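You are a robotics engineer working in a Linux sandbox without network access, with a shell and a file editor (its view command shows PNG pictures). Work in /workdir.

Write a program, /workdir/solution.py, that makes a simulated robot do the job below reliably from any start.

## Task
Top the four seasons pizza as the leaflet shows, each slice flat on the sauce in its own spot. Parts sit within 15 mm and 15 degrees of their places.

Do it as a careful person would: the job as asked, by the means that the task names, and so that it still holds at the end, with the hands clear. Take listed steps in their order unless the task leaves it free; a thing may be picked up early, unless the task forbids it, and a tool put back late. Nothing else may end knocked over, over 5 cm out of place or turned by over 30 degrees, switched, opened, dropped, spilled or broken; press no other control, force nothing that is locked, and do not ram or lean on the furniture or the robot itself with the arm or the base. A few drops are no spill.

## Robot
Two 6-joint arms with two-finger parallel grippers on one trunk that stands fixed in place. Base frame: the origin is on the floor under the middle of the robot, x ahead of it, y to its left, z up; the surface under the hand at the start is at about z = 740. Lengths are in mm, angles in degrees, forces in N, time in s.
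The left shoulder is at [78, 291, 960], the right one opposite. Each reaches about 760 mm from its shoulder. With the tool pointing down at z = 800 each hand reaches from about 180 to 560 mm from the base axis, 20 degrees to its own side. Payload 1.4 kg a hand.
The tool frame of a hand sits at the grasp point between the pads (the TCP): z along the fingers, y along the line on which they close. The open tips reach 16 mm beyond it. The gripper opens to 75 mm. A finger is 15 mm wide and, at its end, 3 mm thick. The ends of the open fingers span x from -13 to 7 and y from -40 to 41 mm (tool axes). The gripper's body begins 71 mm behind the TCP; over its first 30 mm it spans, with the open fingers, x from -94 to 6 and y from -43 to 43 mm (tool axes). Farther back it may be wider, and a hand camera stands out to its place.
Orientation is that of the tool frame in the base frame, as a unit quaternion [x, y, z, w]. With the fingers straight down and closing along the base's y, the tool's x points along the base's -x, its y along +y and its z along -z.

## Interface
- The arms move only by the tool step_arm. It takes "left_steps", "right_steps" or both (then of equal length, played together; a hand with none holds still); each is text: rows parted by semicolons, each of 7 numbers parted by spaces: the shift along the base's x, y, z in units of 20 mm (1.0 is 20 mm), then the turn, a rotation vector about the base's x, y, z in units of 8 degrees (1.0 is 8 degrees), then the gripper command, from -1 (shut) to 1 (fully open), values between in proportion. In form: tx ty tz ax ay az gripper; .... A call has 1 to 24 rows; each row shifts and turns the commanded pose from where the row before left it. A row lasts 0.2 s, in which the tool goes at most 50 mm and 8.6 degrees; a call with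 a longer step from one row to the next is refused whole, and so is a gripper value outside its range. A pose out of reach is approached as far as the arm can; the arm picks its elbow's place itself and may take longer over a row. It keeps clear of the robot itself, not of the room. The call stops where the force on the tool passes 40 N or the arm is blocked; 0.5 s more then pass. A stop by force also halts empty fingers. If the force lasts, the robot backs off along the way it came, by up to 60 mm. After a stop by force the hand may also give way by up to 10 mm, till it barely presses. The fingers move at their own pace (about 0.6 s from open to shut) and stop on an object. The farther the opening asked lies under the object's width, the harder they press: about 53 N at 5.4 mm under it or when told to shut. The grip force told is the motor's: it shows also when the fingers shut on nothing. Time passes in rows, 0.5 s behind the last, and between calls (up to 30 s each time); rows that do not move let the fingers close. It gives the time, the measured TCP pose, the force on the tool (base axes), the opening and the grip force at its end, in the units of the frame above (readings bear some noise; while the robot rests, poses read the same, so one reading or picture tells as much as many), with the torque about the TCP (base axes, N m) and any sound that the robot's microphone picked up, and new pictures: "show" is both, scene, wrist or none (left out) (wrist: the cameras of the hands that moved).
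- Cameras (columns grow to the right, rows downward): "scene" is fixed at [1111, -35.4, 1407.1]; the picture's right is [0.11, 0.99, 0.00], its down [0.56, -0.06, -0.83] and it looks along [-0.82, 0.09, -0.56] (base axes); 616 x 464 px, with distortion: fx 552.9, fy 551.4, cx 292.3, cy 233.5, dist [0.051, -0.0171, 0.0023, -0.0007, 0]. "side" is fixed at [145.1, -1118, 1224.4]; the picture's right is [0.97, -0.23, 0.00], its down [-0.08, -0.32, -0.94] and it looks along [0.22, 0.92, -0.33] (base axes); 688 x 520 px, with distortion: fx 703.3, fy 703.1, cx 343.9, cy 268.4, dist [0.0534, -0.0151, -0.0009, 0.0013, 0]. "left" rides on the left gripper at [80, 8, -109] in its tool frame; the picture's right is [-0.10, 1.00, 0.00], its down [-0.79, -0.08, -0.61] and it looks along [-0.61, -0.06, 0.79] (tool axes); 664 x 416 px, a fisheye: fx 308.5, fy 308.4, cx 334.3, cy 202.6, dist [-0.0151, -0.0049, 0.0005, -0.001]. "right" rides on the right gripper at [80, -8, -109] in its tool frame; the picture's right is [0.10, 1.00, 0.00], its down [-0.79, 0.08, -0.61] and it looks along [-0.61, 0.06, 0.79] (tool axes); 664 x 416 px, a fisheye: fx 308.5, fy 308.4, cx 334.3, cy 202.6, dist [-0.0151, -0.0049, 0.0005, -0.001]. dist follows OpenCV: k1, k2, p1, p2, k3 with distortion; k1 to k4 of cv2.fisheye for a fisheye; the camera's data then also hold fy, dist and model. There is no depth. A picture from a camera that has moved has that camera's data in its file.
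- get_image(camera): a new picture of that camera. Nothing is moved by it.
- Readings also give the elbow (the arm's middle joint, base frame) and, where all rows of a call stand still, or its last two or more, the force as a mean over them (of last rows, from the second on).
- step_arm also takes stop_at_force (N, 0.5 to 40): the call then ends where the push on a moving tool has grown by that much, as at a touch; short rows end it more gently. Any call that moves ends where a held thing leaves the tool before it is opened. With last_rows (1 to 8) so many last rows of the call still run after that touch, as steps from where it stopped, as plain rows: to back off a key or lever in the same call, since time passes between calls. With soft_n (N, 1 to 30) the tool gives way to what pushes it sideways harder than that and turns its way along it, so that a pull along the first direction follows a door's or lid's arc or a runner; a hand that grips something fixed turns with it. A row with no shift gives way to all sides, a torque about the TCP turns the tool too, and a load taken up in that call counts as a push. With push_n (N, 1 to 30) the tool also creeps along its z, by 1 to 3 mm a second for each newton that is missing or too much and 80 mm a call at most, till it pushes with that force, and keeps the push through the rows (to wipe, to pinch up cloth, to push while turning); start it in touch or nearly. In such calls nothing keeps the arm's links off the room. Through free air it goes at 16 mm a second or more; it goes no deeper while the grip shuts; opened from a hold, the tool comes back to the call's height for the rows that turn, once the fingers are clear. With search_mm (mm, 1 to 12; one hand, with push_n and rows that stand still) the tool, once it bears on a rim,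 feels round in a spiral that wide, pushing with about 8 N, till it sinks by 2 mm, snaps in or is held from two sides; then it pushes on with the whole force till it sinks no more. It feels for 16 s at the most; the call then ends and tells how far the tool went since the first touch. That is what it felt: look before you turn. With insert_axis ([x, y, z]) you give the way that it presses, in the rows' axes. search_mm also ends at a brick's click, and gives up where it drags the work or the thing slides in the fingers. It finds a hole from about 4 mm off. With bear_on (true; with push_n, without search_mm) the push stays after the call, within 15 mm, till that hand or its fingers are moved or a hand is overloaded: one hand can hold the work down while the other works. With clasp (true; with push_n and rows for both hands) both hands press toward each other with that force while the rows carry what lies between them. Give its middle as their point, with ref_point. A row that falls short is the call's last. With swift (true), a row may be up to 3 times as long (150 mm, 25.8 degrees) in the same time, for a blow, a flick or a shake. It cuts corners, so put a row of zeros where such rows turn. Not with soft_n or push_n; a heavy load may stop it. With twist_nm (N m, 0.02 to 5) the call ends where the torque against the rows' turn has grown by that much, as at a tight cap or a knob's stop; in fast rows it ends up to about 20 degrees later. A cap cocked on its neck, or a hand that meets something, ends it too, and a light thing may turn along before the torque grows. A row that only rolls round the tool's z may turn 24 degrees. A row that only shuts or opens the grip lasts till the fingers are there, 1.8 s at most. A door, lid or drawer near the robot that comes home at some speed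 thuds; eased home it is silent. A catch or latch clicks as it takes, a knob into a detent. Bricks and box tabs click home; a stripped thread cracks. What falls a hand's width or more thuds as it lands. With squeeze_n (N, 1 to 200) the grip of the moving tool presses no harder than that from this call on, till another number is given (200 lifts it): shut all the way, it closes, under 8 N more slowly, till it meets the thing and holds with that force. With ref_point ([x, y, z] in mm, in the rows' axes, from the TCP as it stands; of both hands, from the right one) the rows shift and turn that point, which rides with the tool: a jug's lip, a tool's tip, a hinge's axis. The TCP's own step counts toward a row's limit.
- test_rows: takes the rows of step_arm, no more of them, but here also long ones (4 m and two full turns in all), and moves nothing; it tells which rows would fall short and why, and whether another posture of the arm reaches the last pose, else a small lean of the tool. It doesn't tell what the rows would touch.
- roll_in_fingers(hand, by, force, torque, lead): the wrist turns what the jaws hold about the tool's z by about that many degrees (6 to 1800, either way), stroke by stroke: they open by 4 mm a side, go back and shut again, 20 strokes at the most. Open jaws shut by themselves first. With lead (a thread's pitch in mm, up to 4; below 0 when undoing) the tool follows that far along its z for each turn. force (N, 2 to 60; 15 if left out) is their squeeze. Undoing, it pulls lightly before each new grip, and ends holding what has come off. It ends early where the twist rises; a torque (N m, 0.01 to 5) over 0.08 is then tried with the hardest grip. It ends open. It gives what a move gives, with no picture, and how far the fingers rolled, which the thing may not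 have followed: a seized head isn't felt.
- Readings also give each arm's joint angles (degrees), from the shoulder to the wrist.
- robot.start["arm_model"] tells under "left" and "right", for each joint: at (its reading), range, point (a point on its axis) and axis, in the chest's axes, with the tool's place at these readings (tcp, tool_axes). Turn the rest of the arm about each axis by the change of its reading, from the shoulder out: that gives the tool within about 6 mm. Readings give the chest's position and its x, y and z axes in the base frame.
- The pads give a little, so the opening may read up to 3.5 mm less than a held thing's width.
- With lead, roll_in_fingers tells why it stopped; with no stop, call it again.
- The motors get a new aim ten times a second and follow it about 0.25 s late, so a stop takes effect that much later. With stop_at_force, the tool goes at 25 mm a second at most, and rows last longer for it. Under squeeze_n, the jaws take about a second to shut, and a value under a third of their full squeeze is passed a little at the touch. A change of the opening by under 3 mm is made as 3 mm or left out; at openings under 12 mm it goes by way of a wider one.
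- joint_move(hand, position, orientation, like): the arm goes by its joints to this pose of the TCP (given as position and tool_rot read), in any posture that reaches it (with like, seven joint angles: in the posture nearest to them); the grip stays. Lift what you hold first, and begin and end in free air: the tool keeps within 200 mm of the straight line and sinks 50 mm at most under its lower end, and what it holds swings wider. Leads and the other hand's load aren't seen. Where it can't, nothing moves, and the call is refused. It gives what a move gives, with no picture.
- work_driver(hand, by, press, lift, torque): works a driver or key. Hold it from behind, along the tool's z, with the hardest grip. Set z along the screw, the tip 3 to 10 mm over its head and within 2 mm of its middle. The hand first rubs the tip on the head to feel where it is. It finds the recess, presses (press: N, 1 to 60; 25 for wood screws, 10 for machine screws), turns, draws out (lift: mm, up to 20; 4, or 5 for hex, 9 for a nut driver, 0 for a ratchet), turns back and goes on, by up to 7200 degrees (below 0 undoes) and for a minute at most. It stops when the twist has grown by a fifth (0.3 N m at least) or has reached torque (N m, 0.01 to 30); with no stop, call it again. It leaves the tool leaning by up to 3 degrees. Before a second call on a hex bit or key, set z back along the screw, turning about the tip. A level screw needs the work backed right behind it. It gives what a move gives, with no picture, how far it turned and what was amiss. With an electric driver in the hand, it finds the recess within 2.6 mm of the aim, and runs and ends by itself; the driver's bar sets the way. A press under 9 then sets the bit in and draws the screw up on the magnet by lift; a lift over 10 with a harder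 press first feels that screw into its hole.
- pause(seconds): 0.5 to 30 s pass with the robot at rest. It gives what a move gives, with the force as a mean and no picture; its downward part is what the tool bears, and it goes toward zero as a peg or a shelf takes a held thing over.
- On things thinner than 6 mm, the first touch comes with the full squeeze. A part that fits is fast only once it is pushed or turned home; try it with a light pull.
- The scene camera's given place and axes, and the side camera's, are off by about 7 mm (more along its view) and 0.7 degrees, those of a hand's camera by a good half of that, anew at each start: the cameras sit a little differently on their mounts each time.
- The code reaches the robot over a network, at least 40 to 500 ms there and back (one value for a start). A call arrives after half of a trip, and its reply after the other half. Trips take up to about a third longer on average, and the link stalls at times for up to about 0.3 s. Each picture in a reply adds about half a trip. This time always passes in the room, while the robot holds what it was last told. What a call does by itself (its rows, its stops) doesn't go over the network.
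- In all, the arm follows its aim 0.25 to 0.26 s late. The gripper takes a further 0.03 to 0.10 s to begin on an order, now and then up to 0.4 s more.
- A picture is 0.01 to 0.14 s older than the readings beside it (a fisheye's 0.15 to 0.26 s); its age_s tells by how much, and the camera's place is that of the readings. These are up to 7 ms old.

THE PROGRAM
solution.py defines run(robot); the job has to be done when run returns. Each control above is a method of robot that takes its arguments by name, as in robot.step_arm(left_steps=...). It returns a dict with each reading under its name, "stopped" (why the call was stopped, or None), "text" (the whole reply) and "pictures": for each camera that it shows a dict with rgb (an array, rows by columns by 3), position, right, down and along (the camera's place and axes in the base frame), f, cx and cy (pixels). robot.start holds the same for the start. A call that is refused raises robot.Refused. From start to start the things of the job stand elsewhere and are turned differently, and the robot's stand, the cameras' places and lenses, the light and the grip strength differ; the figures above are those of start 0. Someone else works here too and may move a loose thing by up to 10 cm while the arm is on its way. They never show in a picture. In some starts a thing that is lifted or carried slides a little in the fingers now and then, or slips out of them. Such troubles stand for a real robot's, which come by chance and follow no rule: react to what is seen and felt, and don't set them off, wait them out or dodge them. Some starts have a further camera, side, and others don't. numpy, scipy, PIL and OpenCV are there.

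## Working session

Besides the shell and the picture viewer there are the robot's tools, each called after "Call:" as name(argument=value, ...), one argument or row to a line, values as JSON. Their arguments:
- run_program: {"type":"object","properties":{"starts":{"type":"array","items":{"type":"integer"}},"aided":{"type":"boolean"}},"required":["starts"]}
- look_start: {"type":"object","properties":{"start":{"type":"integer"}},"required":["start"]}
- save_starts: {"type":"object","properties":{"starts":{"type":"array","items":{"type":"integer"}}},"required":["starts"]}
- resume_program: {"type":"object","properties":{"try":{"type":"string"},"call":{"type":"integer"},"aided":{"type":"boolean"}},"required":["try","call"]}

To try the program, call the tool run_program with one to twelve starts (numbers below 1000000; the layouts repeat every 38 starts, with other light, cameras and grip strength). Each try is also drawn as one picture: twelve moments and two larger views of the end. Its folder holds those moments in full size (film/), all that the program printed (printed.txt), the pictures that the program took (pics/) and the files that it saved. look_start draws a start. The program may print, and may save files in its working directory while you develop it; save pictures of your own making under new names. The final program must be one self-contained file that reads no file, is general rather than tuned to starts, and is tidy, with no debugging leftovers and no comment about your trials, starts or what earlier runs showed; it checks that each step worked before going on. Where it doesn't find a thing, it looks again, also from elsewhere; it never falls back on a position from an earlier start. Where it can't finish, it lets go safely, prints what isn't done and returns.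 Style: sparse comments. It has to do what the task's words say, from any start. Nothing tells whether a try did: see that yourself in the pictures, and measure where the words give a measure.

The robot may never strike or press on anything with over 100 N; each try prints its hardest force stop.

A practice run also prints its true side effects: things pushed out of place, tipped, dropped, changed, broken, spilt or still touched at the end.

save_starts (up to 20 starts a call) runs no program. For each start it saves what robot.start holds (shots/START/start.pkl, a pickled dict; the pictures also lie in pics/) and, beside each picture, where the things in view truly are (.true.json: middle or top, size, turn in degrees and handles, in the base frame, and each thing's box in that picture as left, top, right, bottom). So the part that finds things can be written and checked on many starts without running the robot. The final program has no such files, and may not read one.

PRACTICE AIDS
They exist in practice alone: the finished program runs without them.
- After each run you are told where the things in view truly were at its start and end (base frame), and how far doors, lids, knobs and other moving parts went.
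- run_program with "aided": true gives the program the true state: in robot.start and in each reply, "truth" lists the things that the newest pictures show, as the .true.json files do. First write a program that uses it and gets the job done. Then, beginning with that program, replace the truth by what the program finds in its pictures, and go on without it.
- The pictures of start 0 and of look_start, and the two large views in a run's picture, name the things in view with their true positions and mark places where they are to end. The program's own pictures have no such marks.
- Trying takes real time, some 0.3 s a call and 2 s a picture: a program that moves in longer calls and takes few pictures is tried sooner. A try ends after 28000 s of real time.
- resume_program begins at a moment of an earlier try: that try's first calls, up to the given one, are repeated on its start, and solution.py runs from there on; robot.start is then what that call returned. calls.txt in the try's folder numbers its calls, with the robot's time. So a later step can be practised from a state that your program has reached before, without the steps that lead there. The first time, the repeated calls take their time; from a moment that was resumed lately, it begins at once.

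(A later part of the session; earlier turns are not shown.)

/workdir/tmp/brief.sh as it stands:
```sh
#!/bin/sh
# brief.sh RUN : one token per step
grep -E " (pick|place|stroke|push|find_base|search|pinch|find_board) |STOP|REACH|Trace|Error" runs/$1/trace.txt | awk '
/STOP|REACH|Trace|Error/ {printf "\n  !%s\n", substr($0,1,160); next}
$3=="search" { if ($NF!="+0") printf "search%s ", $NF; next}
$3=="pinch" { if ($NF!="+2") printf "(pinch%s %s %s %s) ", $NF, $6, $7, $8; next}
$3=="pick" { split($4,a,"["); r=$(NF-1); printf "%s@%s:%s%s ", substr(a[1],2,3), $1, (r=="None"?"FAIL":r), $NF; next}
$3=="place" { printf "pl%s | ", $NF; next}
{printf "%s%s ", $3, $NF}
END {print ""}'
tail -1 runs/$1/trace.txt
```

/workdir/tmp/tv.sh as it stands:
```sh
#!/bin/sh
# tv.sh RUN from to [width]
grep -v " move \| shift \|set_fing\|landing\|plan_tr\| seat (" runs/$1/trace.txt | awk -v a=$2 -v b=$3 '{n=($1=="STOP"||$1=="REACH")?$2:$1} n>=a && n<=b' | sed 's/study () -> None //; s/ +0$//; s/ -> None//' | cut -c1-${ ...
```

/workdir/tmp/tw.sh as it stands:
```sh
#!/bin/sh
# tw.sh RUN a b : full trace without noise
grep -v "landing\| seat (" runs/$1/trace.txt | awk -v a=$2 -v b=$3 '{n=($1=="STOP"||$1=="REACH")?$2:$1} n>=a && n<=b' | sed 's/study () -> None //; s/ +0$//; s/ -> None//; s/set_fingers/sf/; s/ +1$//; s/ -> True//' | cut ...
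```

View /workdir/runs/026_start17/film.png

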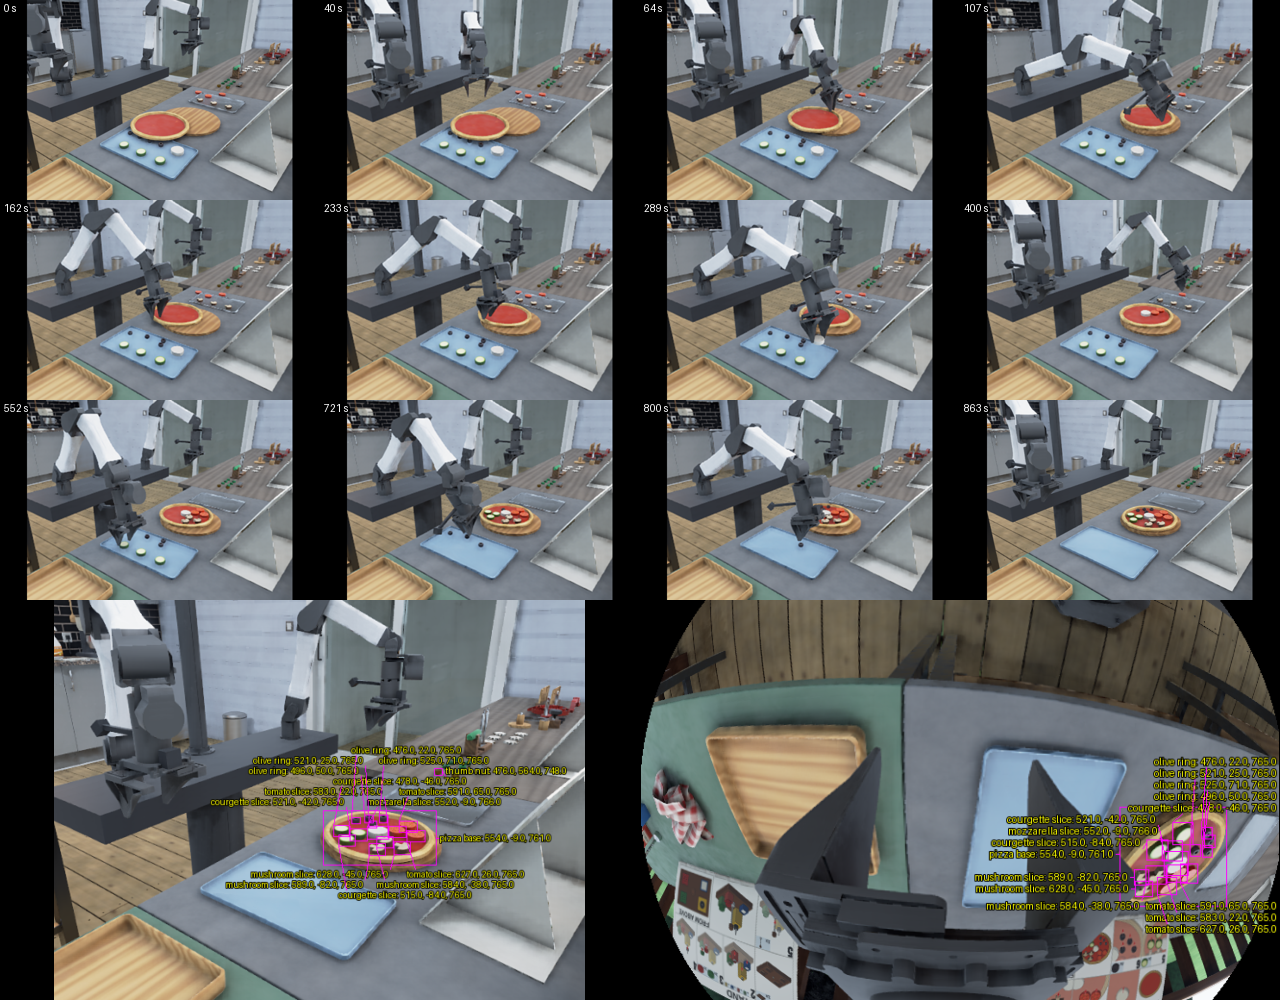

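```bash
cd /workdir; for s in 11 16 17; do echo == $s; sh tmp/tw.sh 026_start$s 0 47 210 | grep -v " sf "; done
```

```text
== 11
1 2s move ([300,-420,900,0,0]) [-0.1,-0.2,0.6]
2 4s move ([420.0,300.0,860.0,-0.0,8.0]) [-0.3,-0.4,-0.8]
5 6s L 
5 8s move ([520.0,330.0,850.0,1.9,20.0]) [0.6,0.9,0.5]
8 9s L 
8 12s move ([280.0,260.0,870.0,-5.2,0.0]) [0.3,1.5,0.0]
11 14s L 
11 16s move ([300,420,900,0,0]) [0.8,-0.3,0.5]
12 18s move ([420.0,-300.0,860.0,-0.0,8.0]) [0.7,0.3,2.1]
15 19s R bas(5,-6,0,-1) cou(3,-2,-0) cou(4,-4,-0) cou(5,-6,0) oli(5,0,0) oli(5,-2,-0) oli(5,-2,-0)
1 19s search ((L R) f) (cour[479, -290, 755] cour[560, -298, 755] cour[640, -305, 755] oliv[446, -206, 755] oliv[496, -211, 755] oliv[546, -215, 755])(spot[0, 0]) +14
15 19s forget_base () 
15 25s move ([506.5,-89.6,850.0,25.2,20.0]) [-0.3,-0.0,-0.1]
18 26s R oli-miss bas(2,-1,0,-1) moz(2,-1,0) oli(2,-1,-0) boa(2,-3,0)
1 26s find_base ()  +17
18 32s move ([300,-420,900,0,0]) [-0.9,-0.7,1.9]
19 35s move ([492.9,14.7,845.0,-33.4,26.0]) [0.5,-0.8,0.3]
22 37s L oli-miss bas(-4,3,0,0) moz(-2,3,0) boa(-4,2,-0)
18 37s find_board ()  +4
22 43s move ([479.3,15.1,792.0,420.0,14.0] [479.3,15.1,784.8,420.0,14.0]) [2.1,-0.7,2.5]
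25 44s L oli-miss bas(-4,3,0,0) boa(-5,2,-0)
25 48s move ([479.7,15.0,766.8,420.0,14.0]) [0.9,-0.1,0.5]
25 48s shift ([479.7,15.0,766.8,420.0,14.0] 2) -> 1.0 
26 49s move ([479.7,15.0,756.8,420.0,14.0]) [0.4,-0.4,-5.1]
27 52s shut () -> 16.1 
   STOP 28 stopped in row 11 (left hand): the held thing left the tool; the commanded pose is now the measured one
28 56s move ([475.5,63.2,756.8,409.2,14.0] [480.3,111.4,756.8,398.3,14.0] [493.6,158.4,756.8,387.5,14.0]) -> False [0.0,0.0,0.0]
30 58s move ([490.3,95.2,792.0,37.6,13.3]) [0.6,-2.0,1.8]
22 58s stroke (L [[479.3,15.1,762.8,420.0,14.0],[475.1,63.3,762.8,409.2,14.0],[479.8,111.5,762.8,398.3,14.0],[493.1,158.5,762.8,387.5,14.0]]) -> [560.5,4.1]  +9
31 58s forget_base () 
31 62s move ([500.2,39.8,855.0,-30.6,14.0]) [-0.5,-1.9,2.0]
34 63s L oli-miss boa(-5,2,-0) bas(-3,2,0,2)
31 63s find_base ([560.5,4.1])  +3
34 69s move ([449.1,20.6,792.0,260.0,14.0] [449.1,20.6,785.0,260.0,14.0]) [-0.3,-1.3,1.3]
37 70s L oli-miss moz(-3,2,0) bas(-4,2,1,1)
37 74s move ([448.0,20.6,767.3,260.0,14.0]) [0.4,-1.1,1.5]
37 74s shift ([448.0,20.6,767.3,260.0,14.0] 2) -> 1.9 
38 75s move ([448.0,20.6,757.3,260.0,14.0]) [-0.2,-0.6,-6.1]
39 78s shut () -> 15.8 
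40 81s move ([442.7,51.2,757.3,251.7,14.0] [441.8,82.3,757.3,243.3,14.0] [445.2,113.2,757.3,235.0,14.0]) [-7.3,11.4,-7.4]
43 85s move ([445.2,113.2,757.3,-125.0,14.0]) [-2.8,0.4,-7.3]
45 88s move ([445.2,113.2,792.0,-125.0,14.0]) [-0.3,-1.0,0.6]
34 88s stroke (L [[449.1,20.6,763.0,260.0,14.0],[443.8,51.1,763.0,251.7,14.0],[442.8,82.2,763.0,243.3,14.0],[446.3,113.1,763.0,235.0,14.0]]) -> [539.4,47.2]  +12
46 88s forget_base () 
46 92s move ([490.8,72.9,865.0,-27.8,10.0]) [0.1,0.3,-0.3]
46 94s find_base ([539.4,47.2])  +3
22 94s seat_base ()  +27
== 16
1 2s move ([300,-420,900,0,0]) [0.5,0.7,0.6]
2 4s move ([420.0,300.0,860.0,0.0,8.0]) [-0.0,-0.2,1.2]
5 6s L 
5 7s move ([520.0,330.0,850.0,1.9,20.0]) [2.7,-0.1,0.6]
8 9s L 
8 11s move ([280.0,260.0,870.0,-5.1,0.0]) [-1.7,0.1,-1.1]
11 12s L 
11 14s move ([300,420,900,0,0]) [-0.3,1.4,0.1]
12 16s move ([420.0,-300.0,860.0,0.0,8.0]) [0.4,0.2,0.9]
15 17s R bas(21,-4,0,-5) moz(12,-11,0) cou(6,-4,0) cou(7,-10,0) oli(12,2,-0) oli(11,-6,0) oli(12,-2,-0)
1 17s search ((L R) f) (mozz[555, -275, 757] cour[455, -355, 755] cour[535, -355, 755] oliv[385, -274, 755] oliv[489, -305, 755] oliv[435, -278, 755])(spot[0, 0]) +14
15 17s forget_base () 
15 22s move ([413.4,-169.0,865.0,20.3,10.0]) [-0.5,1.7,0.4]
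18 23s R moz(13,-3,0) cou(12,-3,0) cou(13,-4,0) oli(13,-3,-0) bas(12,-3,0,-0) boa
1 23s find_base ()  +17
18 28s move ([300,-420,900,0,0]) [0.3,0.6,1.3]
19 32s move ([396.6,-81.2,850.0,-48.6,20.0]) [-3.4,-2.2,0.5]
22 33s L moz(4,0,1) cou(5,-0,0) oli(5,-0,0) bas(4,1,-0,-0) boa(4,-1,0)
18 33s find_board ()  +4
22 39s move ([487.4,-37.3,792.0,340.0,14.0] [487.4,-37.3,784.5,340.0,14.0]) [3.0,1.7,3.6]
25 40s L moz(5,-4,1) cou(5,-4,0) oli(5,-3,0) bas(6,-2,-0,-1) boa(8,-4,-0)
25 44s move ([489.5,-39.9,766.3,340.0,14.0]) [-0.4,0.4,0.8]
25 44s shift ([489.5,-39.9,766.3,340.0,14.0] 2) -> 1.0 
26 46s move ([489.5,-39.9,756.3,340.0,14.0]) [-2.0,1.4,-5.8]
27 49s shut () -> 16.0 
   STOP 28 stopped in row 12 (left hand): the held thing left the tool; the commanded pose is now the measured one
28 52s move ([483.1,-3.7,756.3,345.0,14.0] [473.5,32.0,756.3,350.0,14.0] [461.0,66.8,756.3,355.0,14.0]) -> False [0.0,0.0,0.0]
30 55s move ([473.7,33.9,792.0,-7.1,17.4]) [1.0,-2.2,0.2]
22 55s stroke (L [[487.4,-37.3,762.5,340.0,14.0],[481.0,-1.0,762.5,345.0,14.0],[471.5,34.6,762.5,350.0,14.0],[459.0,69.4,762.5,355.0,14.0]]) -> [459.5,-80.2]  +9
31 55s forget_base () 
31 58s move ([300,420,900,0,0]) [-1.2,-2.9,2.9]
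32 61s move ([411.3,-106.7,865.0,28.8,10.0]) [1.3,0.7,0.6]
35 62s R moz(5,-4,1) cou(5,-4,0) oli(5,-3,0) boa(7,-4,-0) bas(7,-3,0,-0)
31 62s find_base ([459.5,-80.2])  +4
35 66s move ([480.0,-199.9,792.0,370.0,14.0] [480.0,-199.9,785.0,370.0,14.0]) [-0.1,-4.2,1.3]
38 68s R moz(5,-4,1) cou(4,-3,0) cou(5,-4,0) oli(5,-3,0) bas(7,-3,1,-0) oli(5,-2,-0)
38 71s move ([480.1,-200.0,767.2,370.0,14.0]) [0.5,0.7,2.1]
39 72s move ([480.1,-200.0,767.2,370.0,14.0]) [-0.1,-0.7,1.9]
38 72s shift ([480.1,-200.0,767.2,370.0,14.0] 2) -> 2.1  +2
40 73s move ([480.1,-200.0,757.2,370.0,14.0]) [-2.5,-0.2,-5.5]
41 76s shut () -> 16.0 
42 79s move ([482.5,-182.5,757.2,371.7,14.0] [484.5,-165.0,757.2,373.3,14.0] [485.9,-147.5,757.2,375.0,14.0]) [-5.1,12.5,-6.5]
45 82s move ([485.9,-147.5,757.2,15.0,14.0]) [-3.4,-1.9,-5.8]
47 85s move ([485.9,-147.5,792.0,15.0,14.0]) [-2.9,-0.1,-0.5]
35 85s stroke (R [[480.0,-199.9,763.0,370.0,14.0],[482.5,-182.4,763.0,371.7,14.0],[484.4,-164.9,763.0,373.3,14.0],[485.8,-147.4,763.0,375.0,14.0]]) -> [456.1,-36.4]  +13
22 111s seat_base ()  +43
== 17
1 2s move ([300,-420,900,0,0]) [0.2,-0.4,-2.2]
2 4s move ([420.0,300.0,860.0,0.0,8.0]) [0.5,1.8,1.3]
5 6s L 
5 9s move ([520.0,330.0,850.0,1.9,20.0]) [1.8,-1.0,0.4]
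8 10s L 
8 14s move ([280.0,260.0,870.0,-5.2,0.0]) [1.2,-0.2,1.1]
11 15s L 
11 18s move ([300,420,900,0,0]) [0.1,-0.8,1.1]
12 20s move ([420.0,-300.0,860.0,0.0,8.0]) [1.2,-0.4,-0.9]
15 22s R bas(-20,11,-2,5) moz(-14,22,-0) cou(-7,9,0) cou(-7,15,0) cou(-7,20,0) oli(-13,17,-0) oli(-12,7,-0) boa
1 22s search ((L R) f) (mozz[624, -234, 757] cour[452, -329, 755] cour[531, -322, 755] cour[611, -316, 755] oliv[555, -240, 755] oliv[406, -252, 755])(spot[0, 0]) +14
15 22s forget_base () 
15 28s move ([414.5,-155.8,865.0,22.1,10.0]) [2.0,0.5,1.7]
18 29s R cou(-10,11,-0) cou(-9,12,0) cou(-10,12,0) oli(-11,11,-0) boa bas(-11,11,-2,1)
1 29s find_base ()  +17
18 35s move ([300,-420,900,0,0]) [-1.3,0.1,-1.9]
19 39s move ([412.2,-69.6,850.0,-46.4,20.0]) [-2.4,-3.1,2.4]
22 40s L moz(-9,7,-0) cou(-7,6,-0) boa(-9,7,0) bas(-8,6,-1,1)
18 40s find_board ()  +4
22 47s move ([551.3,-51.7,792.0,320.0,36.0] [551.3,-51.7,784.8,320.0,36.0]) [0.9,2.0,-1.8]
25 48s L moz(-9,3,-0) cou(-8,3,-0) boa(-6,4,-0) bas(-6,5,-1,0)
25 52s move ([552.9,-53.3,766.7,320.0,36.0]) [1.9,-1.6,4.0]
26 54s move ([552.9,-53.3,766.7,320.0,36.0]) [-2.3,0.4,-3.1]
27 55s move ([552.9,-53.3,766.7,320.0,36.0]) [0.1,1.0,-1.6]
25 55s shift ([552.9,-53.3,766.7,320.0,36.0] 2) -> 1.9  +3
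28 57s move ([552.9,-53.3,756.7,320.0,36.0]) [-2.0,-0.1,-4.8]
29 60s shut () -> 15.7 
   STOP 30 stopped in row 15 (left hand): the held thing left the tool; the commanded pose is now the measured one
30 64s move ([549.1,-10.2,756.7,328.3,36.0] [539.1,32.0,756.7,336.7,36.0] [523.3,72.6,756.7,345.0,36.0]) -> False [0.0,0.0,0.0]
32 68s move ([528.5,60.2,792.0,-16.3,37.9]) [-0.2,-0.2,1.2]
22 68s stroke (L [[551.3,-51.7,762.8,320.0,36.0],[547.4,-8.7,762.8,328.3,36.0],[537.4,33.5,762.8,336.7,36.0],[521.6,74.2,762.8,345.0,36.0]]) -> [496.2,-50.1]  +11
33 68s forget_base () 
33 70s move ([441.6,-6.3,855.0,-38.8,14.0]) [-0.2,-1.1,1.1]
36 71s L boa(-6,4,-0) bas(-7,4,0,-0)
33 71s find_base ([496.2,-50.1])  +3
36 79s move ([300,420,900,0,0]) [-0.8,1.4,1.0]
37 82s move ([519.4,-166.6,792.0,370.0,36.0] [519.4,-166.6,784.7,370.0,36.0]) [1.2,2.2,0.4]
40 84s R moz(-8,3,-0) cou(-8,4,0) cou(-7,3,-0) bas(-6,4,0,-1) oli(-6,5,-0) oli(-6,4,0) oli(-8,4,0)
40 88s move ([519.5,-166.3,766.7,370.0,36.0]) [-1.1,-1.4,-0.7]
40 88s shift ([519.5,-166.3,766.7,370.0,36.0] 2) -> 1.9 
41 89s move ([519.5,-166.3,756.7,370.0,36.0]) [-0.9,-0.4,-4.8]
42 93s shut () -> 15.9 
43 98s move ([562.2,-141.3,756.7,384.2,36.0] [597.3,-106.5,756.7,398.3,36.0] [622.7,-63.9,756.7,412.5,36.0]) [-5.1,6.3,-5.0]
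46 103s move ([622.7,-63.9,756.7,52.5,36.0]) [-4.6,0.0,-5.1]
36 107s stroke (R [[519.4,-166.6,762.7,370.0,36.0],[562.1,-141.6,762.7,384.2,36.0],[597.2,-106.8,762.7,398.3,36.0],[622.6,-64.2,762.7,412.5,36.0]]) -> [531.5,6.1]  +13
22 254s seat_base ()  +91
```

Call:
run_program(
  starts=[68,58,63,65,67,44,57,59],
  aided=true,
)

```text
start 68: the program ran to its end; ended at 621 s after 434 calls; force stops 0; side effects: none; picture: runs/027_start68/film.png
truly, at the start (base frame, mm): pizza base middle [539.0, -82.0, 761.0], turned -113.0 degrees; mozzarella slice middle [614.0, -344.0, 750.0], turned -89.0 degrees; tomato slice middle [368.0, 256.0, 745.0], turned 53.0 degrees; tomato slice middle [451.0, 238.0, 749.0], turned -158.0 degrees; tomato slice middle [502.0, 311.0, 745.0], turned 64.0 degrees; mushroom slice middle [450.0, 151.0, 749.0], turned -90.0 degrees; mushroom slice middle [530.0, 151.0, 749.0], turned -90.0 degrees; mushroom slice middle [610.0, 151.0, 749.0], turned -90.0 degrees; courgette slice middle [435.0, -426.0, 749.0], turned -89.0 degrees; courgette slice middle [515.0, -425.0, 749.0], turned -89.0 degrees; courgette slice middle [595.0, -424.0, 749.0], turned -89.0 degrees; olive ring middle [394.0, -346.0, 749.0], turned -89.0 degrees; olive ring middle [444.0, -346.0, 749.0], turned -89.0 degrees; olive ring middle [494.0, -345.0, 749.0], turned -89.0 degrees; olive ring middle [544.0, -345.0, 749.0], turned -89.0 degrees; thumb nut middle [476.0, 464.0, 748.0], turned 180.0 degrees
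truly, at the end (base frame, mm): pizza base middle [594.0, -66.0, 761.0], turned -95.0 degrees; mozzarella slice middle [588.0, -64.0, 766.0], turned -61.0 degrees; tomato slice middle [666.0, -33.0, 766.0], turned 74.0 degrees; tomato slice middle [622.0, -33.0, 766.0], turned -139.0 degrees; tomato slice middle [628.0, 10.0, 766.0], turned -166.0 degrees; mushroom slice middle [662.0, -107.0, 765.0], turned -98.0 degrees; mushroom slice middle [619.0, -96.0, 765.0], turned -94.0 degrees; mushroom slice middle [617.0, -142.0, 765.0], turned -98.0 degrees; courgette slice middle [555.0, -94.0, 766.0], turned -42.0 degrees; courgette slice middle [547.0, -135.0, 766.0], turned -33.0 degrees; courgette slice middle [514.0, -94.0, 766.0], turned -52.0 degrees; olive ring middle [537.0, -2.0, 765.0], turned 39.0 degrees; olive ring middle [558.0, -28.0, 765.0], turned -39.0 degrees; olive ring middle [517.0, -28.0, 765.0], turned -40.0 degrees; olive ring middle [563.0, 15.0, 765.0], turned -40.0 degrees; thumb nut middle [476.0, 464.0, 748.0], turned 180.0 degrees
The pizza is topped.
OK 6 9 10 7 7/1 5/-3 3/-3 4 5 3 4 6 3 2 yaw -95 calls 435 pics 64 real 2424

start 58: the program ran to its end; ended at 340 s after 163 calls; force stops 0; side effects: none; picture: runs/027_start58/film.png
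truly, at the start (base frame, mm): pizza base middle [484.0, 170.0, 762.0], turned -106.0 degrees; mozzarella slice middle [663.0, -176.0, 750.0], turned -87.0 degrees; tomato slice middle [686.0, 432.0, 745.0], turned -46.0 degrees; tomato slice middle [499.0, 404.0, 749.0], turned -69.0 degrees; tomato slice middle [402.0, 372.0, 749.0], turned 9.0 degrees; mushroom slice middle [407.0, 299.0, 749.0], turned -89.0 degrees; mushroom slice middle [487.0, 301.0, 750.0], turned -89.0 degrees; mushroom slice middle [567.0, 304.0, 749.0], turned -89.0 degrees; courgette slice middle [488.0, -265.0, 749.0], turned -87.0 degrees; courgette slice middle [568.0, -261.0, 749.0], turned -87.0 degrees; courgette slice middle [648.0, -257.0, 749.0], turned -87.0 degrees; olive ring middle [444.0, -188.0, 749.0], turned -87.0 degrees; olive ring middle [494.0, -185.0, 749.0], turned -87.0 degrees; olive ring middle [544.0, -182.0, 749.0], turned -87.0 degrees; olive ring middle [594.0, -179.0, 749.0], turned -87.0 degrees; bread tray middle [480.0, -585.0, 755.0], turned -90.0 degrees
truly, at the end (base frame, mm): pizza base middle [515.0, 54.0, 761.0], turned -89.0 degrees; mozzarella slice middle [663.0, -176.0, 750.0], turned -87.0 degrees; tomato slice middle [686.0, 432.0, 745.0], turned -46.0 degrees; tomato slice middle [499.0, 404.0, 749.0], turned -69.0 degrees; tomato slice middle [402.0, 372.0, 749.0], turned 9.0 degrees; mushroom slice middle [407.0, 299.0, 749.0], turned -89.0 degrees; mushroom slice middle [488.0, 303.0, 749.0], turned -89.0 degrees; mushroom slice middle [567.0, 304.0, 749.0], turned -89.0 degrees; courgette slice middle [488.0, -265.0, 749.0], turned -87.0 degrees; courgette slice middle [568.0, -261.0, 749.0], turned -87.0 degrees; courgette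 slice middle [648.0, -257.0, 749.0], turned -87.0 degrees; olive ring middle [444.0, -188.0, 749.0], turned -87.0 degrees; olive ring middle [494.0, -185.0, 749.0], turned -87.0 degrees; olive ring middle [544.0, -182.0, 749.0], turned -87.0 degrees; olive ring middle [594.0, -179.0, 749.0], turned -87.0 degrees; steel topping tray middle [487.0, 341.0, 745.0], turned -89.0 degrees
Not done: mozzarella, tomato, tomato, tomato, mushroom, mushroom, mushroom, courgette, courgette, courgette, olive, olive, olive, olive
FAIL 274z-16 319z-16 279z-16 325z-16 284z-16/0 325z-16/0 286z-16/0 285z-16 243z-16 285z-16 274z-16 317z-16 300z-16 272z-16 yaw -89 calls 164 pics 46 real 924

start 63: the program ran to its end; ended at 486 s after 347 calls; force stops 0; side effects: none; picture: runs/027_start63/film.png
truly, at the start (base frame, mm): pizza base middle [472.0, -131.0, 762.0], turned -62.0 degrees; mozzarella slice middle [567.0, -237.0, 750.0], turned -77.0 degrees; tomato slice middle [438.0, 420.0, 745.0], turned 116.0 degrees; tomato slice middle [558.0, 412.0, 745.0], turned 86.0 degrees; tomato slice middle [469.0, 317.0, 749.0], turned 159.0 degrees; mushroom slice middle [365.0, 245.0, 749.0], turned -89.0 degrees; mushroom slice middle [445.0, 246.0, 749.0], turned -89.0 degrees; mushroom slice middle [525.0, 248.0, 749.0], turned -89.0 degrees; courgette slice middle [410.0, -355.0, 749.0], turned -77.0 degrees; courgette slice middle [487.0, -337.0, 749.0], turned -77.0 degrees; courgette slice middle [565.0, -319.0, 749.0], turned -77.0 degrees; olive ring middle [352.0, -286.0, 749.0], turned -77.0 degrees; olive ring middle [401.0, -275.0, 749.0], turned -77.0 degrees; olive ring middle [450.0, -264.0, 749.0], turned -77.0 degrees; olive ring middle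 [498.0, -252.0, 749.0], turned -77.0 degrees; thumb nut middle [376.0, 564.0, 748.0], turned 180.0 degrees
truly, at the end (base frame, mm): pizza base middle [430.0, -13.0, 761.0], turned -86.0 degrees; mozzarella slice middle [429.0, -13.0, 766.0], turned -47.0 degrees; tomato slice middle [460.0, 67.0, 765.0], turned -4.0 degrees; tomato slice middle [499.0, 29.0, 765.0], turned 36.0 degrees; tomato slice middle [458.0, 22.0, 765.0], turned 169.0 degrees; mushroom slice middle [505.0, -44.0, 765.0], turned -85.0 degrees; mushroom slice middle [462.0, -41.0, 765.0], turned -84.0 degrees; mushroom slice middle [470.0, -84.0, 765.0], turned -84.0 degrees; courgette slice middle [357.0, -54.0, 765.0], turned -26.0 degrees; courgette slice middle [398.0, -49.0, 765.0], turned -26.0 degrees; courgette slice middle [398.0, -91.0, 765.0], turned -27.0 degrees; olive ring middle [367.0, 43.0, 765.0], turned -27.0 degrees; olive ring middle [392.0, 62.0, 765.0], turned 51.0 degrees; olive ring middle [393.0, 20.0, 765.0], turned -47.0 degrees; olive ring middle [350.0, 15.0, 765.0], turned -28.0 degrees; thumb nut middle [376.0, 564.0, 748.0], turned 180.0 degrees
The pizza is topped.
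OK 1 3 3 3 4/2 1/2 1/1 1 1 1 1 1 1 2 yaw -86 calls 348 pics 54 real 1740

start 65: the program ran to its end; ended at 591 s after 354 calls; force stops 0; side effects: none; picture: runs/027_start65/film.png
truly, at the start (base frame, mm): pizza base middle [364.0, 78.0, 763.0], turned -172.0 degrees; mozzarella slice middle [562.0, -304.0, 750.0], turned -98.0 degrees; tomato slice middle [582.0, 341.0, 745.0], turned -27.0 degrees; tomato slice middle [599.0, 274.0, 745.0], turned -11.0 degrees; tomato slice middle [416.0, 265.0, 749.0], turned 148.0 degrees; mushroom slice middle [335.0, 191.0, 749.0], turned -88.0 degrees; mushroom slice middle [415.0, 195.0, 750.0], turned -88.0 degrees; mushroom slice middle [495.0, 196.0, 749.0], turned -88.0 degrees; courgette slice middle [373.0, -358.0, 749.0], turned -98.0 degrees; courgette slice middle [452.0, -369.0, 749.0], turned -98.0 degrees; courgette slice middle [531.0, -380.0, 749.0], turned -98.0 degrees; olive ring middle [344.0, -273.0, 749.0], turned -98.0 degrees; olive ring middle [394.0, -280.0, 749.0], turned -98.0 degrees; olive ring middle [443.0, -287.0, 749.0], turned -98.0 degrees; olive ring middle [493.0, -294.0, 749.0], turned -98.0 degrees; round pizza board middle [436.0, -41.0, 746.0], turned -100.0 degrees
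truly, at the end (base frame, mm): pizza base middle [436.0, -42.0, 761.0], turned -91.0 degrees; mozzarella slice middle [436.0, -41.0, 766.0], turned -68.0 degrees; tomato slice middle [514.0, -7.0, 765.0], turned -57.0 degrees; tomato slice middle [474.0, 35.0, 765.0], turned -161.0 degrees; tomato slice middle [470.0, -10.0, 765.0], turned 168.0 degrees; mushroom slice middle [506.0, -79.0, 765.0], turned -91.0 degrees; mushroom slice middle [471.0, -116.0, 765.0], turned -91.0 degrees; mushroom slice middle [467.0, -70.0, 765.0], turned -90.0 degrees; courgette slice middle [397.0, -117.0, 765.0], turned -38.0 degrees; courgette slice middle [359.0, -78.0, 765.0], turned -58.0 degrees; courgette slice middle [400.0, -76.0, 765.0], turned -58.0 degrees; olive ring middle [401.0, -6.0, 765.0], turned -58.0 degrees; olive ring middle [405.0, 36.0, 765.0], turned -139.0 degrees; olive ring middle [377.0, 18.0, 765.0], turned -48.0 degrees; olive ring middle [359.0, -10.0, 765.0], turned -59.0 degrees; thumb nut middle [376.0, 514.0, 748.0], turned 180.0 degrees
The pizza is topped.
OK 1 1 3 2 6/1 2/0 3/0 2 1 2 1 1 1 1 yaw -91 calls 355 pics 57 real 2084

start 67: the program ran to its end; ended at 642 s after 438 calls; force stops 0; side effects: none; picture: runs/027_start67/film.png
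truly, at the start (base frame, mm): pizza base middle [491.0, 88.0, 763.0], turned 121.0 degrees; mozzarella slice middle [553.0, -265.0, 750.0], turned -79.0 degrees; tomato slice middle [649.0, 333.0, 745.0], turned 24.0 degrees; tomato slice middle [429.0, 369.0, 745.0], turned -173.0 degrees; tomato slice middle [523.0, 371.0, 745.0], turned -129.0 degrees; mushroom slice middle [400.0, 201.0, 749.0], turned -90.0 degrees; mushroom slice middle [480.0, 201.0, 749.0], turned -90.0 degrees; mushroom slice middle [560.0, 201.0, 750.0], turned -91.0 degrees; courgette slice middle [392.0, -378.0, 749.0], turned -79.0 degrees; courgette slice middle [470.0, -362.0, 749.0], turned -79.0 degrees; courgette slice middle [549.0, -347.0, 749.0], turned -79.0 degrees; olive ring middle [337.0, -307.0, 749.0], turned -79.0 degrees; olive ring middle [386.0, -297.0, 749.0], turned -79.0 degrees; olive ring middle [435.0, -288.0, 749.0], turned -79.0 degrees; olive ring middle [485.0, -278.0, 749.0], turned -79.0 degrees; thumb nut middle [426.0, 514.0, 748.0], turned 180.0 degrees
truly, at the end (base frame, mm): pizza base middle [497.0, -47.0, 761.0], turned -94.0 degrees; mozzarella slice middle [494.0, -48.0, 766.0], turned -50.0 degrees; tomato slice middle [531.0, -17.0, 765.0], turned 73.0 degrees; tomato slice middle [575.0, -17.0, 765.0], turned 116.0 degrees; tomato slice middle [537.0, 25.0, 765.0], turned 70.0 degrees; mushroom slice middle [572.0, -90.0, 765.0], turned -92.0 degrees; mushroom slice middle [529.0, -80.0, 765.0], turned -93.0 degrees; mushroom slice middle [527.0, -123.0, 765.0], turned -92.0 degrees; courgette slice middle [420.0, -80.0, 765.0], turned -40.0 degrees; courgette slice middle [462.0, -79.0, 765.0], turned -40.0 degrees; courgette slice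 middle [456.0, -120.0, 765.0], turned -20.0 degrees; olive ring middle [422.0, -11.0, 765.0], turned -40.0 degrees; olive ring middle [441.0, 15.0, 765.0], turned -40.0 degrees; olive ring middle [472.0, 31.0, 765.0], turned 38.0 degrees; olive ring middle [465.0, -11.0, 765.0], turned -39.0 degrees; thumb nut middle [426.0, 514.0, 748.0], turned 180.0 degrees
The pizza is topped.
OK 3 2 2 1 4/1 1/2 5/2 1 1 2 1 2 2 1 yaw -94 calls 439 pics 72 real 2298

start 44: the program ran to its end; ended at 664 s after 399 calls; force stops 0; side effects: none; picture: runs/027_start44/film.png
truly, at the start (base frame, mm): pizza base middle [535.0, 81.0, 761.0], turned 70.0 degrees; mozzarella slice middle [617.0, -230.0, 750.0], turned -92.0 degrees; tomato slice middle [499.0, 408.0, 749.0], turned -168.0 degrees; tomato slice middle [702.0, 339.0, 745.0], turned -28.0 degrees; tomato slice middle [581.0, 361.0, 749.0], turned 47.0 degrees; mushroom slice middle [450.0, 301.0, 749.0], turned -90.0 degrees; mushroom slice middle [530.0, 301.0, 749.0], turned -90.0 degrees; mushroom slice middle [610.0, 301.0, 749.0], turned -90.0 degrees; courgette slice middle [434.0, -304.0, 749.0], turned -92.0 degrees; courgette slice middle [514.0, -307.0, 749.0], turned -92.0 degrees; courgette slice middle [594.0, -309.0, 749.0], turned -92.0 degrees; olive ring middle [397.0, -223.0, 749.0], turned -92.0 degrees; olive ring middle [447.0, -224.0, 749.0], turned -92.0 degrees; olive ring middle [497.0, -226.0, 749.0], turned -92.0 degrees; olive ring middle [547.0, -228.0, 749.0], turned -92.0 degrees; bread tray middle [480.0, -585.0, 755.0], turned -90.0 degrees
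truly, at the end (base frame, mm): pizza base middle [587.0, 22.0, 761.0], turned -88.0 degrees; mozzarella slice middle [584.0, 23.0, 766.0], turned -61.0 degrees; tomato slice middle [658.0, 62.0, 766.0], turned 123.0 degrees; tomato slice middle [616.0, 100.0, 766.0], turned -117.0 degrees; tomato slice middle [616.0, 58.0, 766.0], turned 58.0 degrees; mushroom slice middle [666.0, -12.0, 765.0], turned -88.0 degrees; mushroom slice middle [622.0, -51.0, 765.0], turned -93.0 degrees; mushroom slice middle [620.0, -5.0, 765.0], turned -87.0 degrees; courgette slice middle [515.0, -19.0, 766.0], turned -52.0 degrees; courgette slice middle [551.0, -56.0, 766.0], turned -42.0 degrees; courgette slice middle [555.0, -13.0, 766.0], turned -52.0 degrees; olive ring middle [528.0, 80.0, 765.0], turned -62.0 degrees; olive ring middle [553.0, 57.0, 765.0], turned -62.0 degrees; olive ring middle [508.0, 50.0, 765.0], turned -55.0 degrees; olive ring middle [553.0, 98.0, 765.0], turned -63.0 degrees; bread tray middle [480.0, -585.0, 755.0], turned -90.0 degrees
The pizza is topped.
OK 3 4 5 3 5/1 3/-5 5/0 0 3 2 3 1 3 1 yaw -88 calls 400 pics 59 real 2360

start 57: the program ran to its end; ended at 726 s after 468 calls; force stops 0; side effects: none; picture: runs/027_start57/film.png
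truly, at the start (base frame, mm): pizza base middle [589.0, 87.0, 761.0], turned 18.0 degrees; mozzarella slice middle [599.0, -218.0, 750.0], turned -87.0 degrees; tomato slice middle [376.0, 305.0, 745.0], turned 8.0 degrees; tomato slice middle [533.0, 415.0, 745.0], turned 77.0 degrees; tomato slice middle [698.0, 348.0, 745.0], turned -137.0 degrees; mushroom slice middle [450.0, 251.0, 749.0], turned -90.0 degrees; mushroom slice middle [530.0, 251.0, 749.0], turned -90.0 degrees; mushroom slice middle [610.0, 251.0, 749.0], turned -90.0 degrees; courgette slice middle [424.0, -309.0, 749.0], turned -87.0 degrees; courgette slice middle [504.0, -304.0, 749.0], turned -87.0 degrees; courgette slice middle [584.0, -299.0, 749.0], turned -87.0 degrees; olive ring middle [380.0, -231.0, 749.0], turned -87.0 degrees; olive ring middle [430.0, -228.0, 749.0], turned -87.0 degrees; olive ring middle [480.0, -225.0, 749.0], turned -87.0 degrees; olive ring middle [530.0, -222.0, 749.0], turned -87.0 degrees; blue topping tray middle [502.0, -264.0, 745.0], turned -87.0 degrees
truly, at the end (base frame, mm): pizza base middle [548.0, 4.0, 761.0], turned -90.0 degrees; mozzarella slice middle [545.0, 6.0, 766.0], turned -66.0 degrees; tomato slice middle [578.0, 35.0, 766.0], turned 19.0 degrees; tomato slice middle [622.0, 40.0, 766.0], turned 17.0 degrees; tomato slice middle [585.0, 80.0, 766.0], turned -107.0 degrees; mushroom slice middle [620.0, -31.0, 765.0], turned -86.0 degrees; mushroom slice middle [580.0, -24.0, 765.0], turned -85.0 degrees; mushroom slice middle [581.0, -71.0, 765.0], turned -94.0 degrees; courgette slice middle [473.0, -35.0, 766.0], turned -46.0 degrees; courgette slice middle [511.0, -71.0, 766.0], turned -36.0 degrees; courgette slice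 middle [514.0, -27.0, 766.0], turned -56.0 degrees; olive ring middle [470.0, 37.0, 765.0], turned -57.0 degrees; olive ring middle [490.0, 65.0, 765.0], turned -139.0 degrees; olive ring middle [517.0, 83.0, 765.0], turned -57.0 degrees; olive ring middle [512.0, 37.0, 765.0], turned -57.0 degrees; blue topping tray middle [503.0, -264.0, 745.0], turned -87.0 degrees
The pizza is topped.
OK 4 4 1 1 6/5 2/-4 2/4 3 0 2 2 1 2 2 yaw -90 calls 469 pics 71 real 2812

start 59: the program ran to its end; ended at 570 s after 345 calls; force stops 0; side effects: none; picture: runs/027_start59/film.png
truly, at the start (base frame, mm): pizza base middle [506.0, 100.0, 761.0], turned 24.0 degrees; mozzarella slice middle [575.0, -244.0, 750.0], turned -82.0 degrees; tomato slice middle [699.0, 309.0, 745.0], turned 155.0 degrees; tomato slice middle [626.0, 412.0, 745.0], turned -19.0 degrees; tomato slice middle [318.0, 363.0, 745.0], turned -173.0 degrees; mushroom slice middle [400.0, 251.0, 749.0], turned -90.0 degrees; mushroom slice middle [480.0, 251.0, 749.0], turned -90.0 degrees; mushroom slice middle [560.0, 251.0, 749.0], turned -90.0 degrees; courgette slice middle [409.0, -350.0, 749.0], turned -82.0 degrees; courgette slice middle [488.0, -338.0, 749.0], turned -82.0 degrees; courgette slice middle [567.0, -326.0, 749.0], turned -82.0 degrees; olive ring middle [358.0, -277.0, 749.0], turned -82.0 degrees; olive ring middle [407.0, -269.0, 749.0], turned -82.0 degrees; olive ring middle [456.0, -262.0, 749.0], turned -82.0 degrees; olive ring middle [506.0, -254.0, 749.0], turned -82.0 degrees; thumb nut middle [426.0, 564.0, 748.0], turned -180.0 degrees
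truly, at the end (base frame, mm): pizza base middle [466.0, 26.0, 761.0], turned -92.0 degrees; mozzarella slice middle [464.0, 25.0, 766.0], turned -52.0 degrees; tomato slice middle [499.0, 59.0, 766.0], turned 166.0 degrees; tomato slice middle [541.0, 58.0, 766.0], turned -69.0 degrees; tomato slice middle [502.0, 101.0, 766.0], turned -133.0 degrees; mushroom slice middle [539.0, -12.0, 765.0], turned -89.0 degrees; mushroom slice middle [496.0, -4.0, 765.0], turned -90.0 degrees; mushroom slice middle [497.0, -50.0, 765.0], turned -92.0 degrees; courgette slice middle [426.0, -49.0, 766.0], turned -22.0 degrees; courgette slice middle [431.0, -7.0, 766.0], turned -42.0 degrees; courgette slice middle [389.0, -10.0, 766.0], turned -41.0 degrees; olive ring middle [388.0, 59.0, 765.0], turned 42.0 degrees; olive ring middle [408.0, 87.0, 765.0], turned -42.0 degrees; olive ring middle [432.0, 61.0, 765.0], turned 41.0 degrees; olive ring middle [437.0, 105.0, 765.0], turned -42.0 degrees; thumb nut middle [426.0, 564.0, 748.0], turned -180.0 degrees
The pizza is topped.
OK 2 2 3 2 5/2 1/0 2/3 1 2 2 1 0 1 2 yaw -92 calls 346 pics 56 real 2156
```

```bash
cd /workdir; for s in 58 68 67 57; do echo == $s; sh tmp/brief.sh 027_start$s; done; sh tmp/tv.sh 027_start58 40 110 150
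```

```text
== 58
search+4 find_base+7 find_board+4 stroke+12 find_base+4 stroke+11 find_base+3 search+120 
FAIL 274z-16 319z-16 279z-16 325z-16 284z-16/0 325z-16/0 286z-16/0 285z-16 243z-16 285z-16 274z-16 317z-16 300z-16 272z-16 yaw -89
== 68
search+14 find_base+17 find_board+7 
  !   STOP 31 stopped in row 10 (left hand): the held thing left the tool; the commanded pose is now the measured one
stroke+9 find_base+3 
  !   STOP 43 stopped in row 6 (left hand): the held thing left the tool; the commanded pose is now the measured one
stroke+9 find_base+3 stroke+13 find_base+3 stroke+12 find_base+3 stroke+11 find_base+3 moz@94:R+12 pl+12 | tom@118:L+10 pl+12 | tom@140:L+14 pl+15 | tom@169:L+9 pl+11 | mus@189:L+11 pl+14 | (pinch+16 True w33.5 F1.6) mus@214:L+23 pl+12 | mus@249:L+8 pl+10 | cou@267:R+12 pl+10 | cou@289:R+9 pl+9 | (pinch+6 True w34.4 F3.0) cou@307:R+12 pl+8 | (pinch+3 True w18.6 F1.0) oli@327:R+11 pl+8 | (pinch+6 True w18.3 F2.7) oli@346:R+13 pl+10 | (pinch+13 True w16.4 F1.7) oli@369:R+19 pl+10 | oli@398:R+8 pl+13 | push+8 find_base+3 
OK 6 9 10 7 7/1 5/-3 3/-3 4 5 3 4 6 3 2 yaw -95
== 67
search+4 find_base+7 find_board+4 stroke+11 find_base+3 stroke+13 find_base+4 stroke+11 find_base+3 stroke+11 find_base+3 moz@71:R+10 pl+12 | tom@93:L+10 pl+9 | tom@112:L+12 pl+11 | tom@135:L+9 pl+11 | (pinch+6 True w31.3 F2.1) mus@155:L+12 pl+9 | mus@176:L+8 pl+9 | mus@193:L+8 pl+11 | search+3 find_base+6 find_board+29 mus@247:L+8 pl+14 | (pinch+3 True w35.2 F1.7) cou@269:R+10 pl+13 | (pinch+6 True w34.7 F1.9) cou@292:R+12 pl+12 | search+3 cou@319:R+8 pl+9 | (pinch+5 True w18.2 F1.3) oli@336:R+11 pl+9 | (pinch+14 True w16.5 F1.6) oli@356:R+20 pl+9 | oli@385:R+8 pl+11 | (pinch+3 True w19.0 F1.1) oli@404:R+9 pl+11 | push+7 find_base+3 
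OK 3 2 2 1 4/1 1/2 5/2 1 1 2 1 2 2 1 yaw -94
== 57
search+4 find_base+7 find_board+4 
  !   STOP 18 stopped in row 12 (right hand): the held thing left the tool; the commanded pose is now the measured one
stroke+9 find_base+3 
  !   STOP 34 stopped in row 8 (right hand): the held thing left the tool; the commanded pose is now the measured one
stroke+13 find_base+3 
  !   STOP 47 stopped in row 6 (right hand): the held thing left the tool; the commanded pose is now the measured one
stroke+10 find_base+3 
  !   STOP 59 stopped in row 13 (right hand): the held thing left the tool; the commanded pose is now the measured one
stroke+9 find_base+3 stroke+13 find_base+3 
  !   STOP 89 stopped in row 3 (right hand): the held thing left the tool; the commanded pose is now the measured one
stroke+11 find_base+3 stroke+13 find_base+3 stroke+13 find_base+3 stroke+14 find_base+3 stroke+11 find_base+3 stroke+12 find_base+3 moz@173:R+12 pl+11 | tom@196:L+9 pl+9 | tom@214:L+8 pl+8 | (pinch+6 True w37.8 F1.8) tom@230:L+12 pl+11 | mus@253:L+11 pl+10 | mus@274:L+8 pl+8 | (pinch+3 True w33.9 F1.7) mus@290:L+9 pl+10 | cou@309:R+11 pl+10 | search+3 cou@333:R+9 pl+11 | cou@353:R+8 pl+10 | oli@371:R+8 pl+9 | oli@388:R+10 pl+11 | (pinch+9 True w16.8 F1.4) oli@409:R+16 pl+10 | (pinch+3 True w19.2 F1.5) oli@435:R+9 pl+9 | push+8 find_base+3 
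OK 4 4 1 1 6/5 2/-4 2/4 3 0 2 2 1 2 2 yaw -90
42 97s L mus(4,-1,-0,0) boa(3,1,-0) bas(4,-0,0,0)
46 107s R oli(4,0,0) oli(4,1,1) bas(4,-1,0,0) cou(5,-0,-0) cou(5,-0,-0) cou(6,-0,-0)
49 114s R boa oli(4,0,0) oli(3,0,1) oli(4,-0,0) bas(4,-1,0,0) cou(4,-0,-0) cou(5,-0,-0) cou(5,-0,-0) oli(4,-0,0)
52 120s R cou(4,-0,-0)
56 127s L tom(4,0,0) tom(5,-0,-0) mus(5,-1,-0,0) mus(4,-0,0,-0) boa mus(5,-0,-0,0) bas(4,-1,0,0)
59 133s L tom(4,-0,0) mus(4,-1,-0,0) boa mus(4,-0,-0,0) bas(4,-0,-0,0)
62 140s L tom(4,-0,0) mus(4,-0,0,-0) mus(4,-0,-0,0)
66 148s R cou(4,-0,0)
69 153s R oli(3,1,0) cou(4,-0,0) cou(4,-0,0) cou(5,0,-0)
72 159s R boa oli(4,0,0) oli(4,1,0) oli(4,-0,0) bas(4,-0,-0,0) cou(4,-0,0) cou(4,-0,0) cou(4,-0,0)
75 165s R boa oli(4,1,0) cou(4,-0,0) cou(4,-0,0)
79 174s L tom(4,0,0) mus(4,0,1,-0) mus(5,-0,-0,0)
82 179s L tom(4,0,0) tom(5,-0,1) mus(5,-1,0,0) mus(4,0,0,0) mus(5,-0,-0,0) bas(4,-0,-0,0)
85 185s L tom(5,-0,1) mus(5,-1,0,0) boa(3,1,-1) mus(5,0,0,0) bas(4,-0,-0,0)
88 191s L tom(4,0,1) mus(4,0,0,-0) boa(3,1,-1) mus(4,0,0,0)
92 200s R cou(4,-0,0) cou(4,-0,0)
95 205s R oli(4,1,0) cou(4,-0,0) cou(4,0,0) cou(4,-0,0)
98 210s R oli(4,0,0) oli(4,0,0) cou(4,-0,0) cou(4,0,0) cou(4,0,0)
101 216s R cou(4,-0,0) cou(4,0,0)
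104 221s R oli(4,0,0) oli(4,1,0) bas(4,-0,-0,0) cou(4,0,0) cou(4,0,0) cou(4,0,0)
107 226s R boa oli(4,1,0) oli(4,1,0) oli(4,0,0) cou(4,0,0) cou(4,0,0) cou(4,0,0) oli(4,-0,-0)
110 232s R boa oli(4,1,0) oli(4,1,1) bas(4,-0,-0,0) cou(4,0,0)
42 333s search ((R L) f) -> False (toma[406, 373, 756] toma[503, 404, 756] mush[571, 304, 755] mush[412, 300, 755] oliv[498, -184, 755] oliv[448, -187
```

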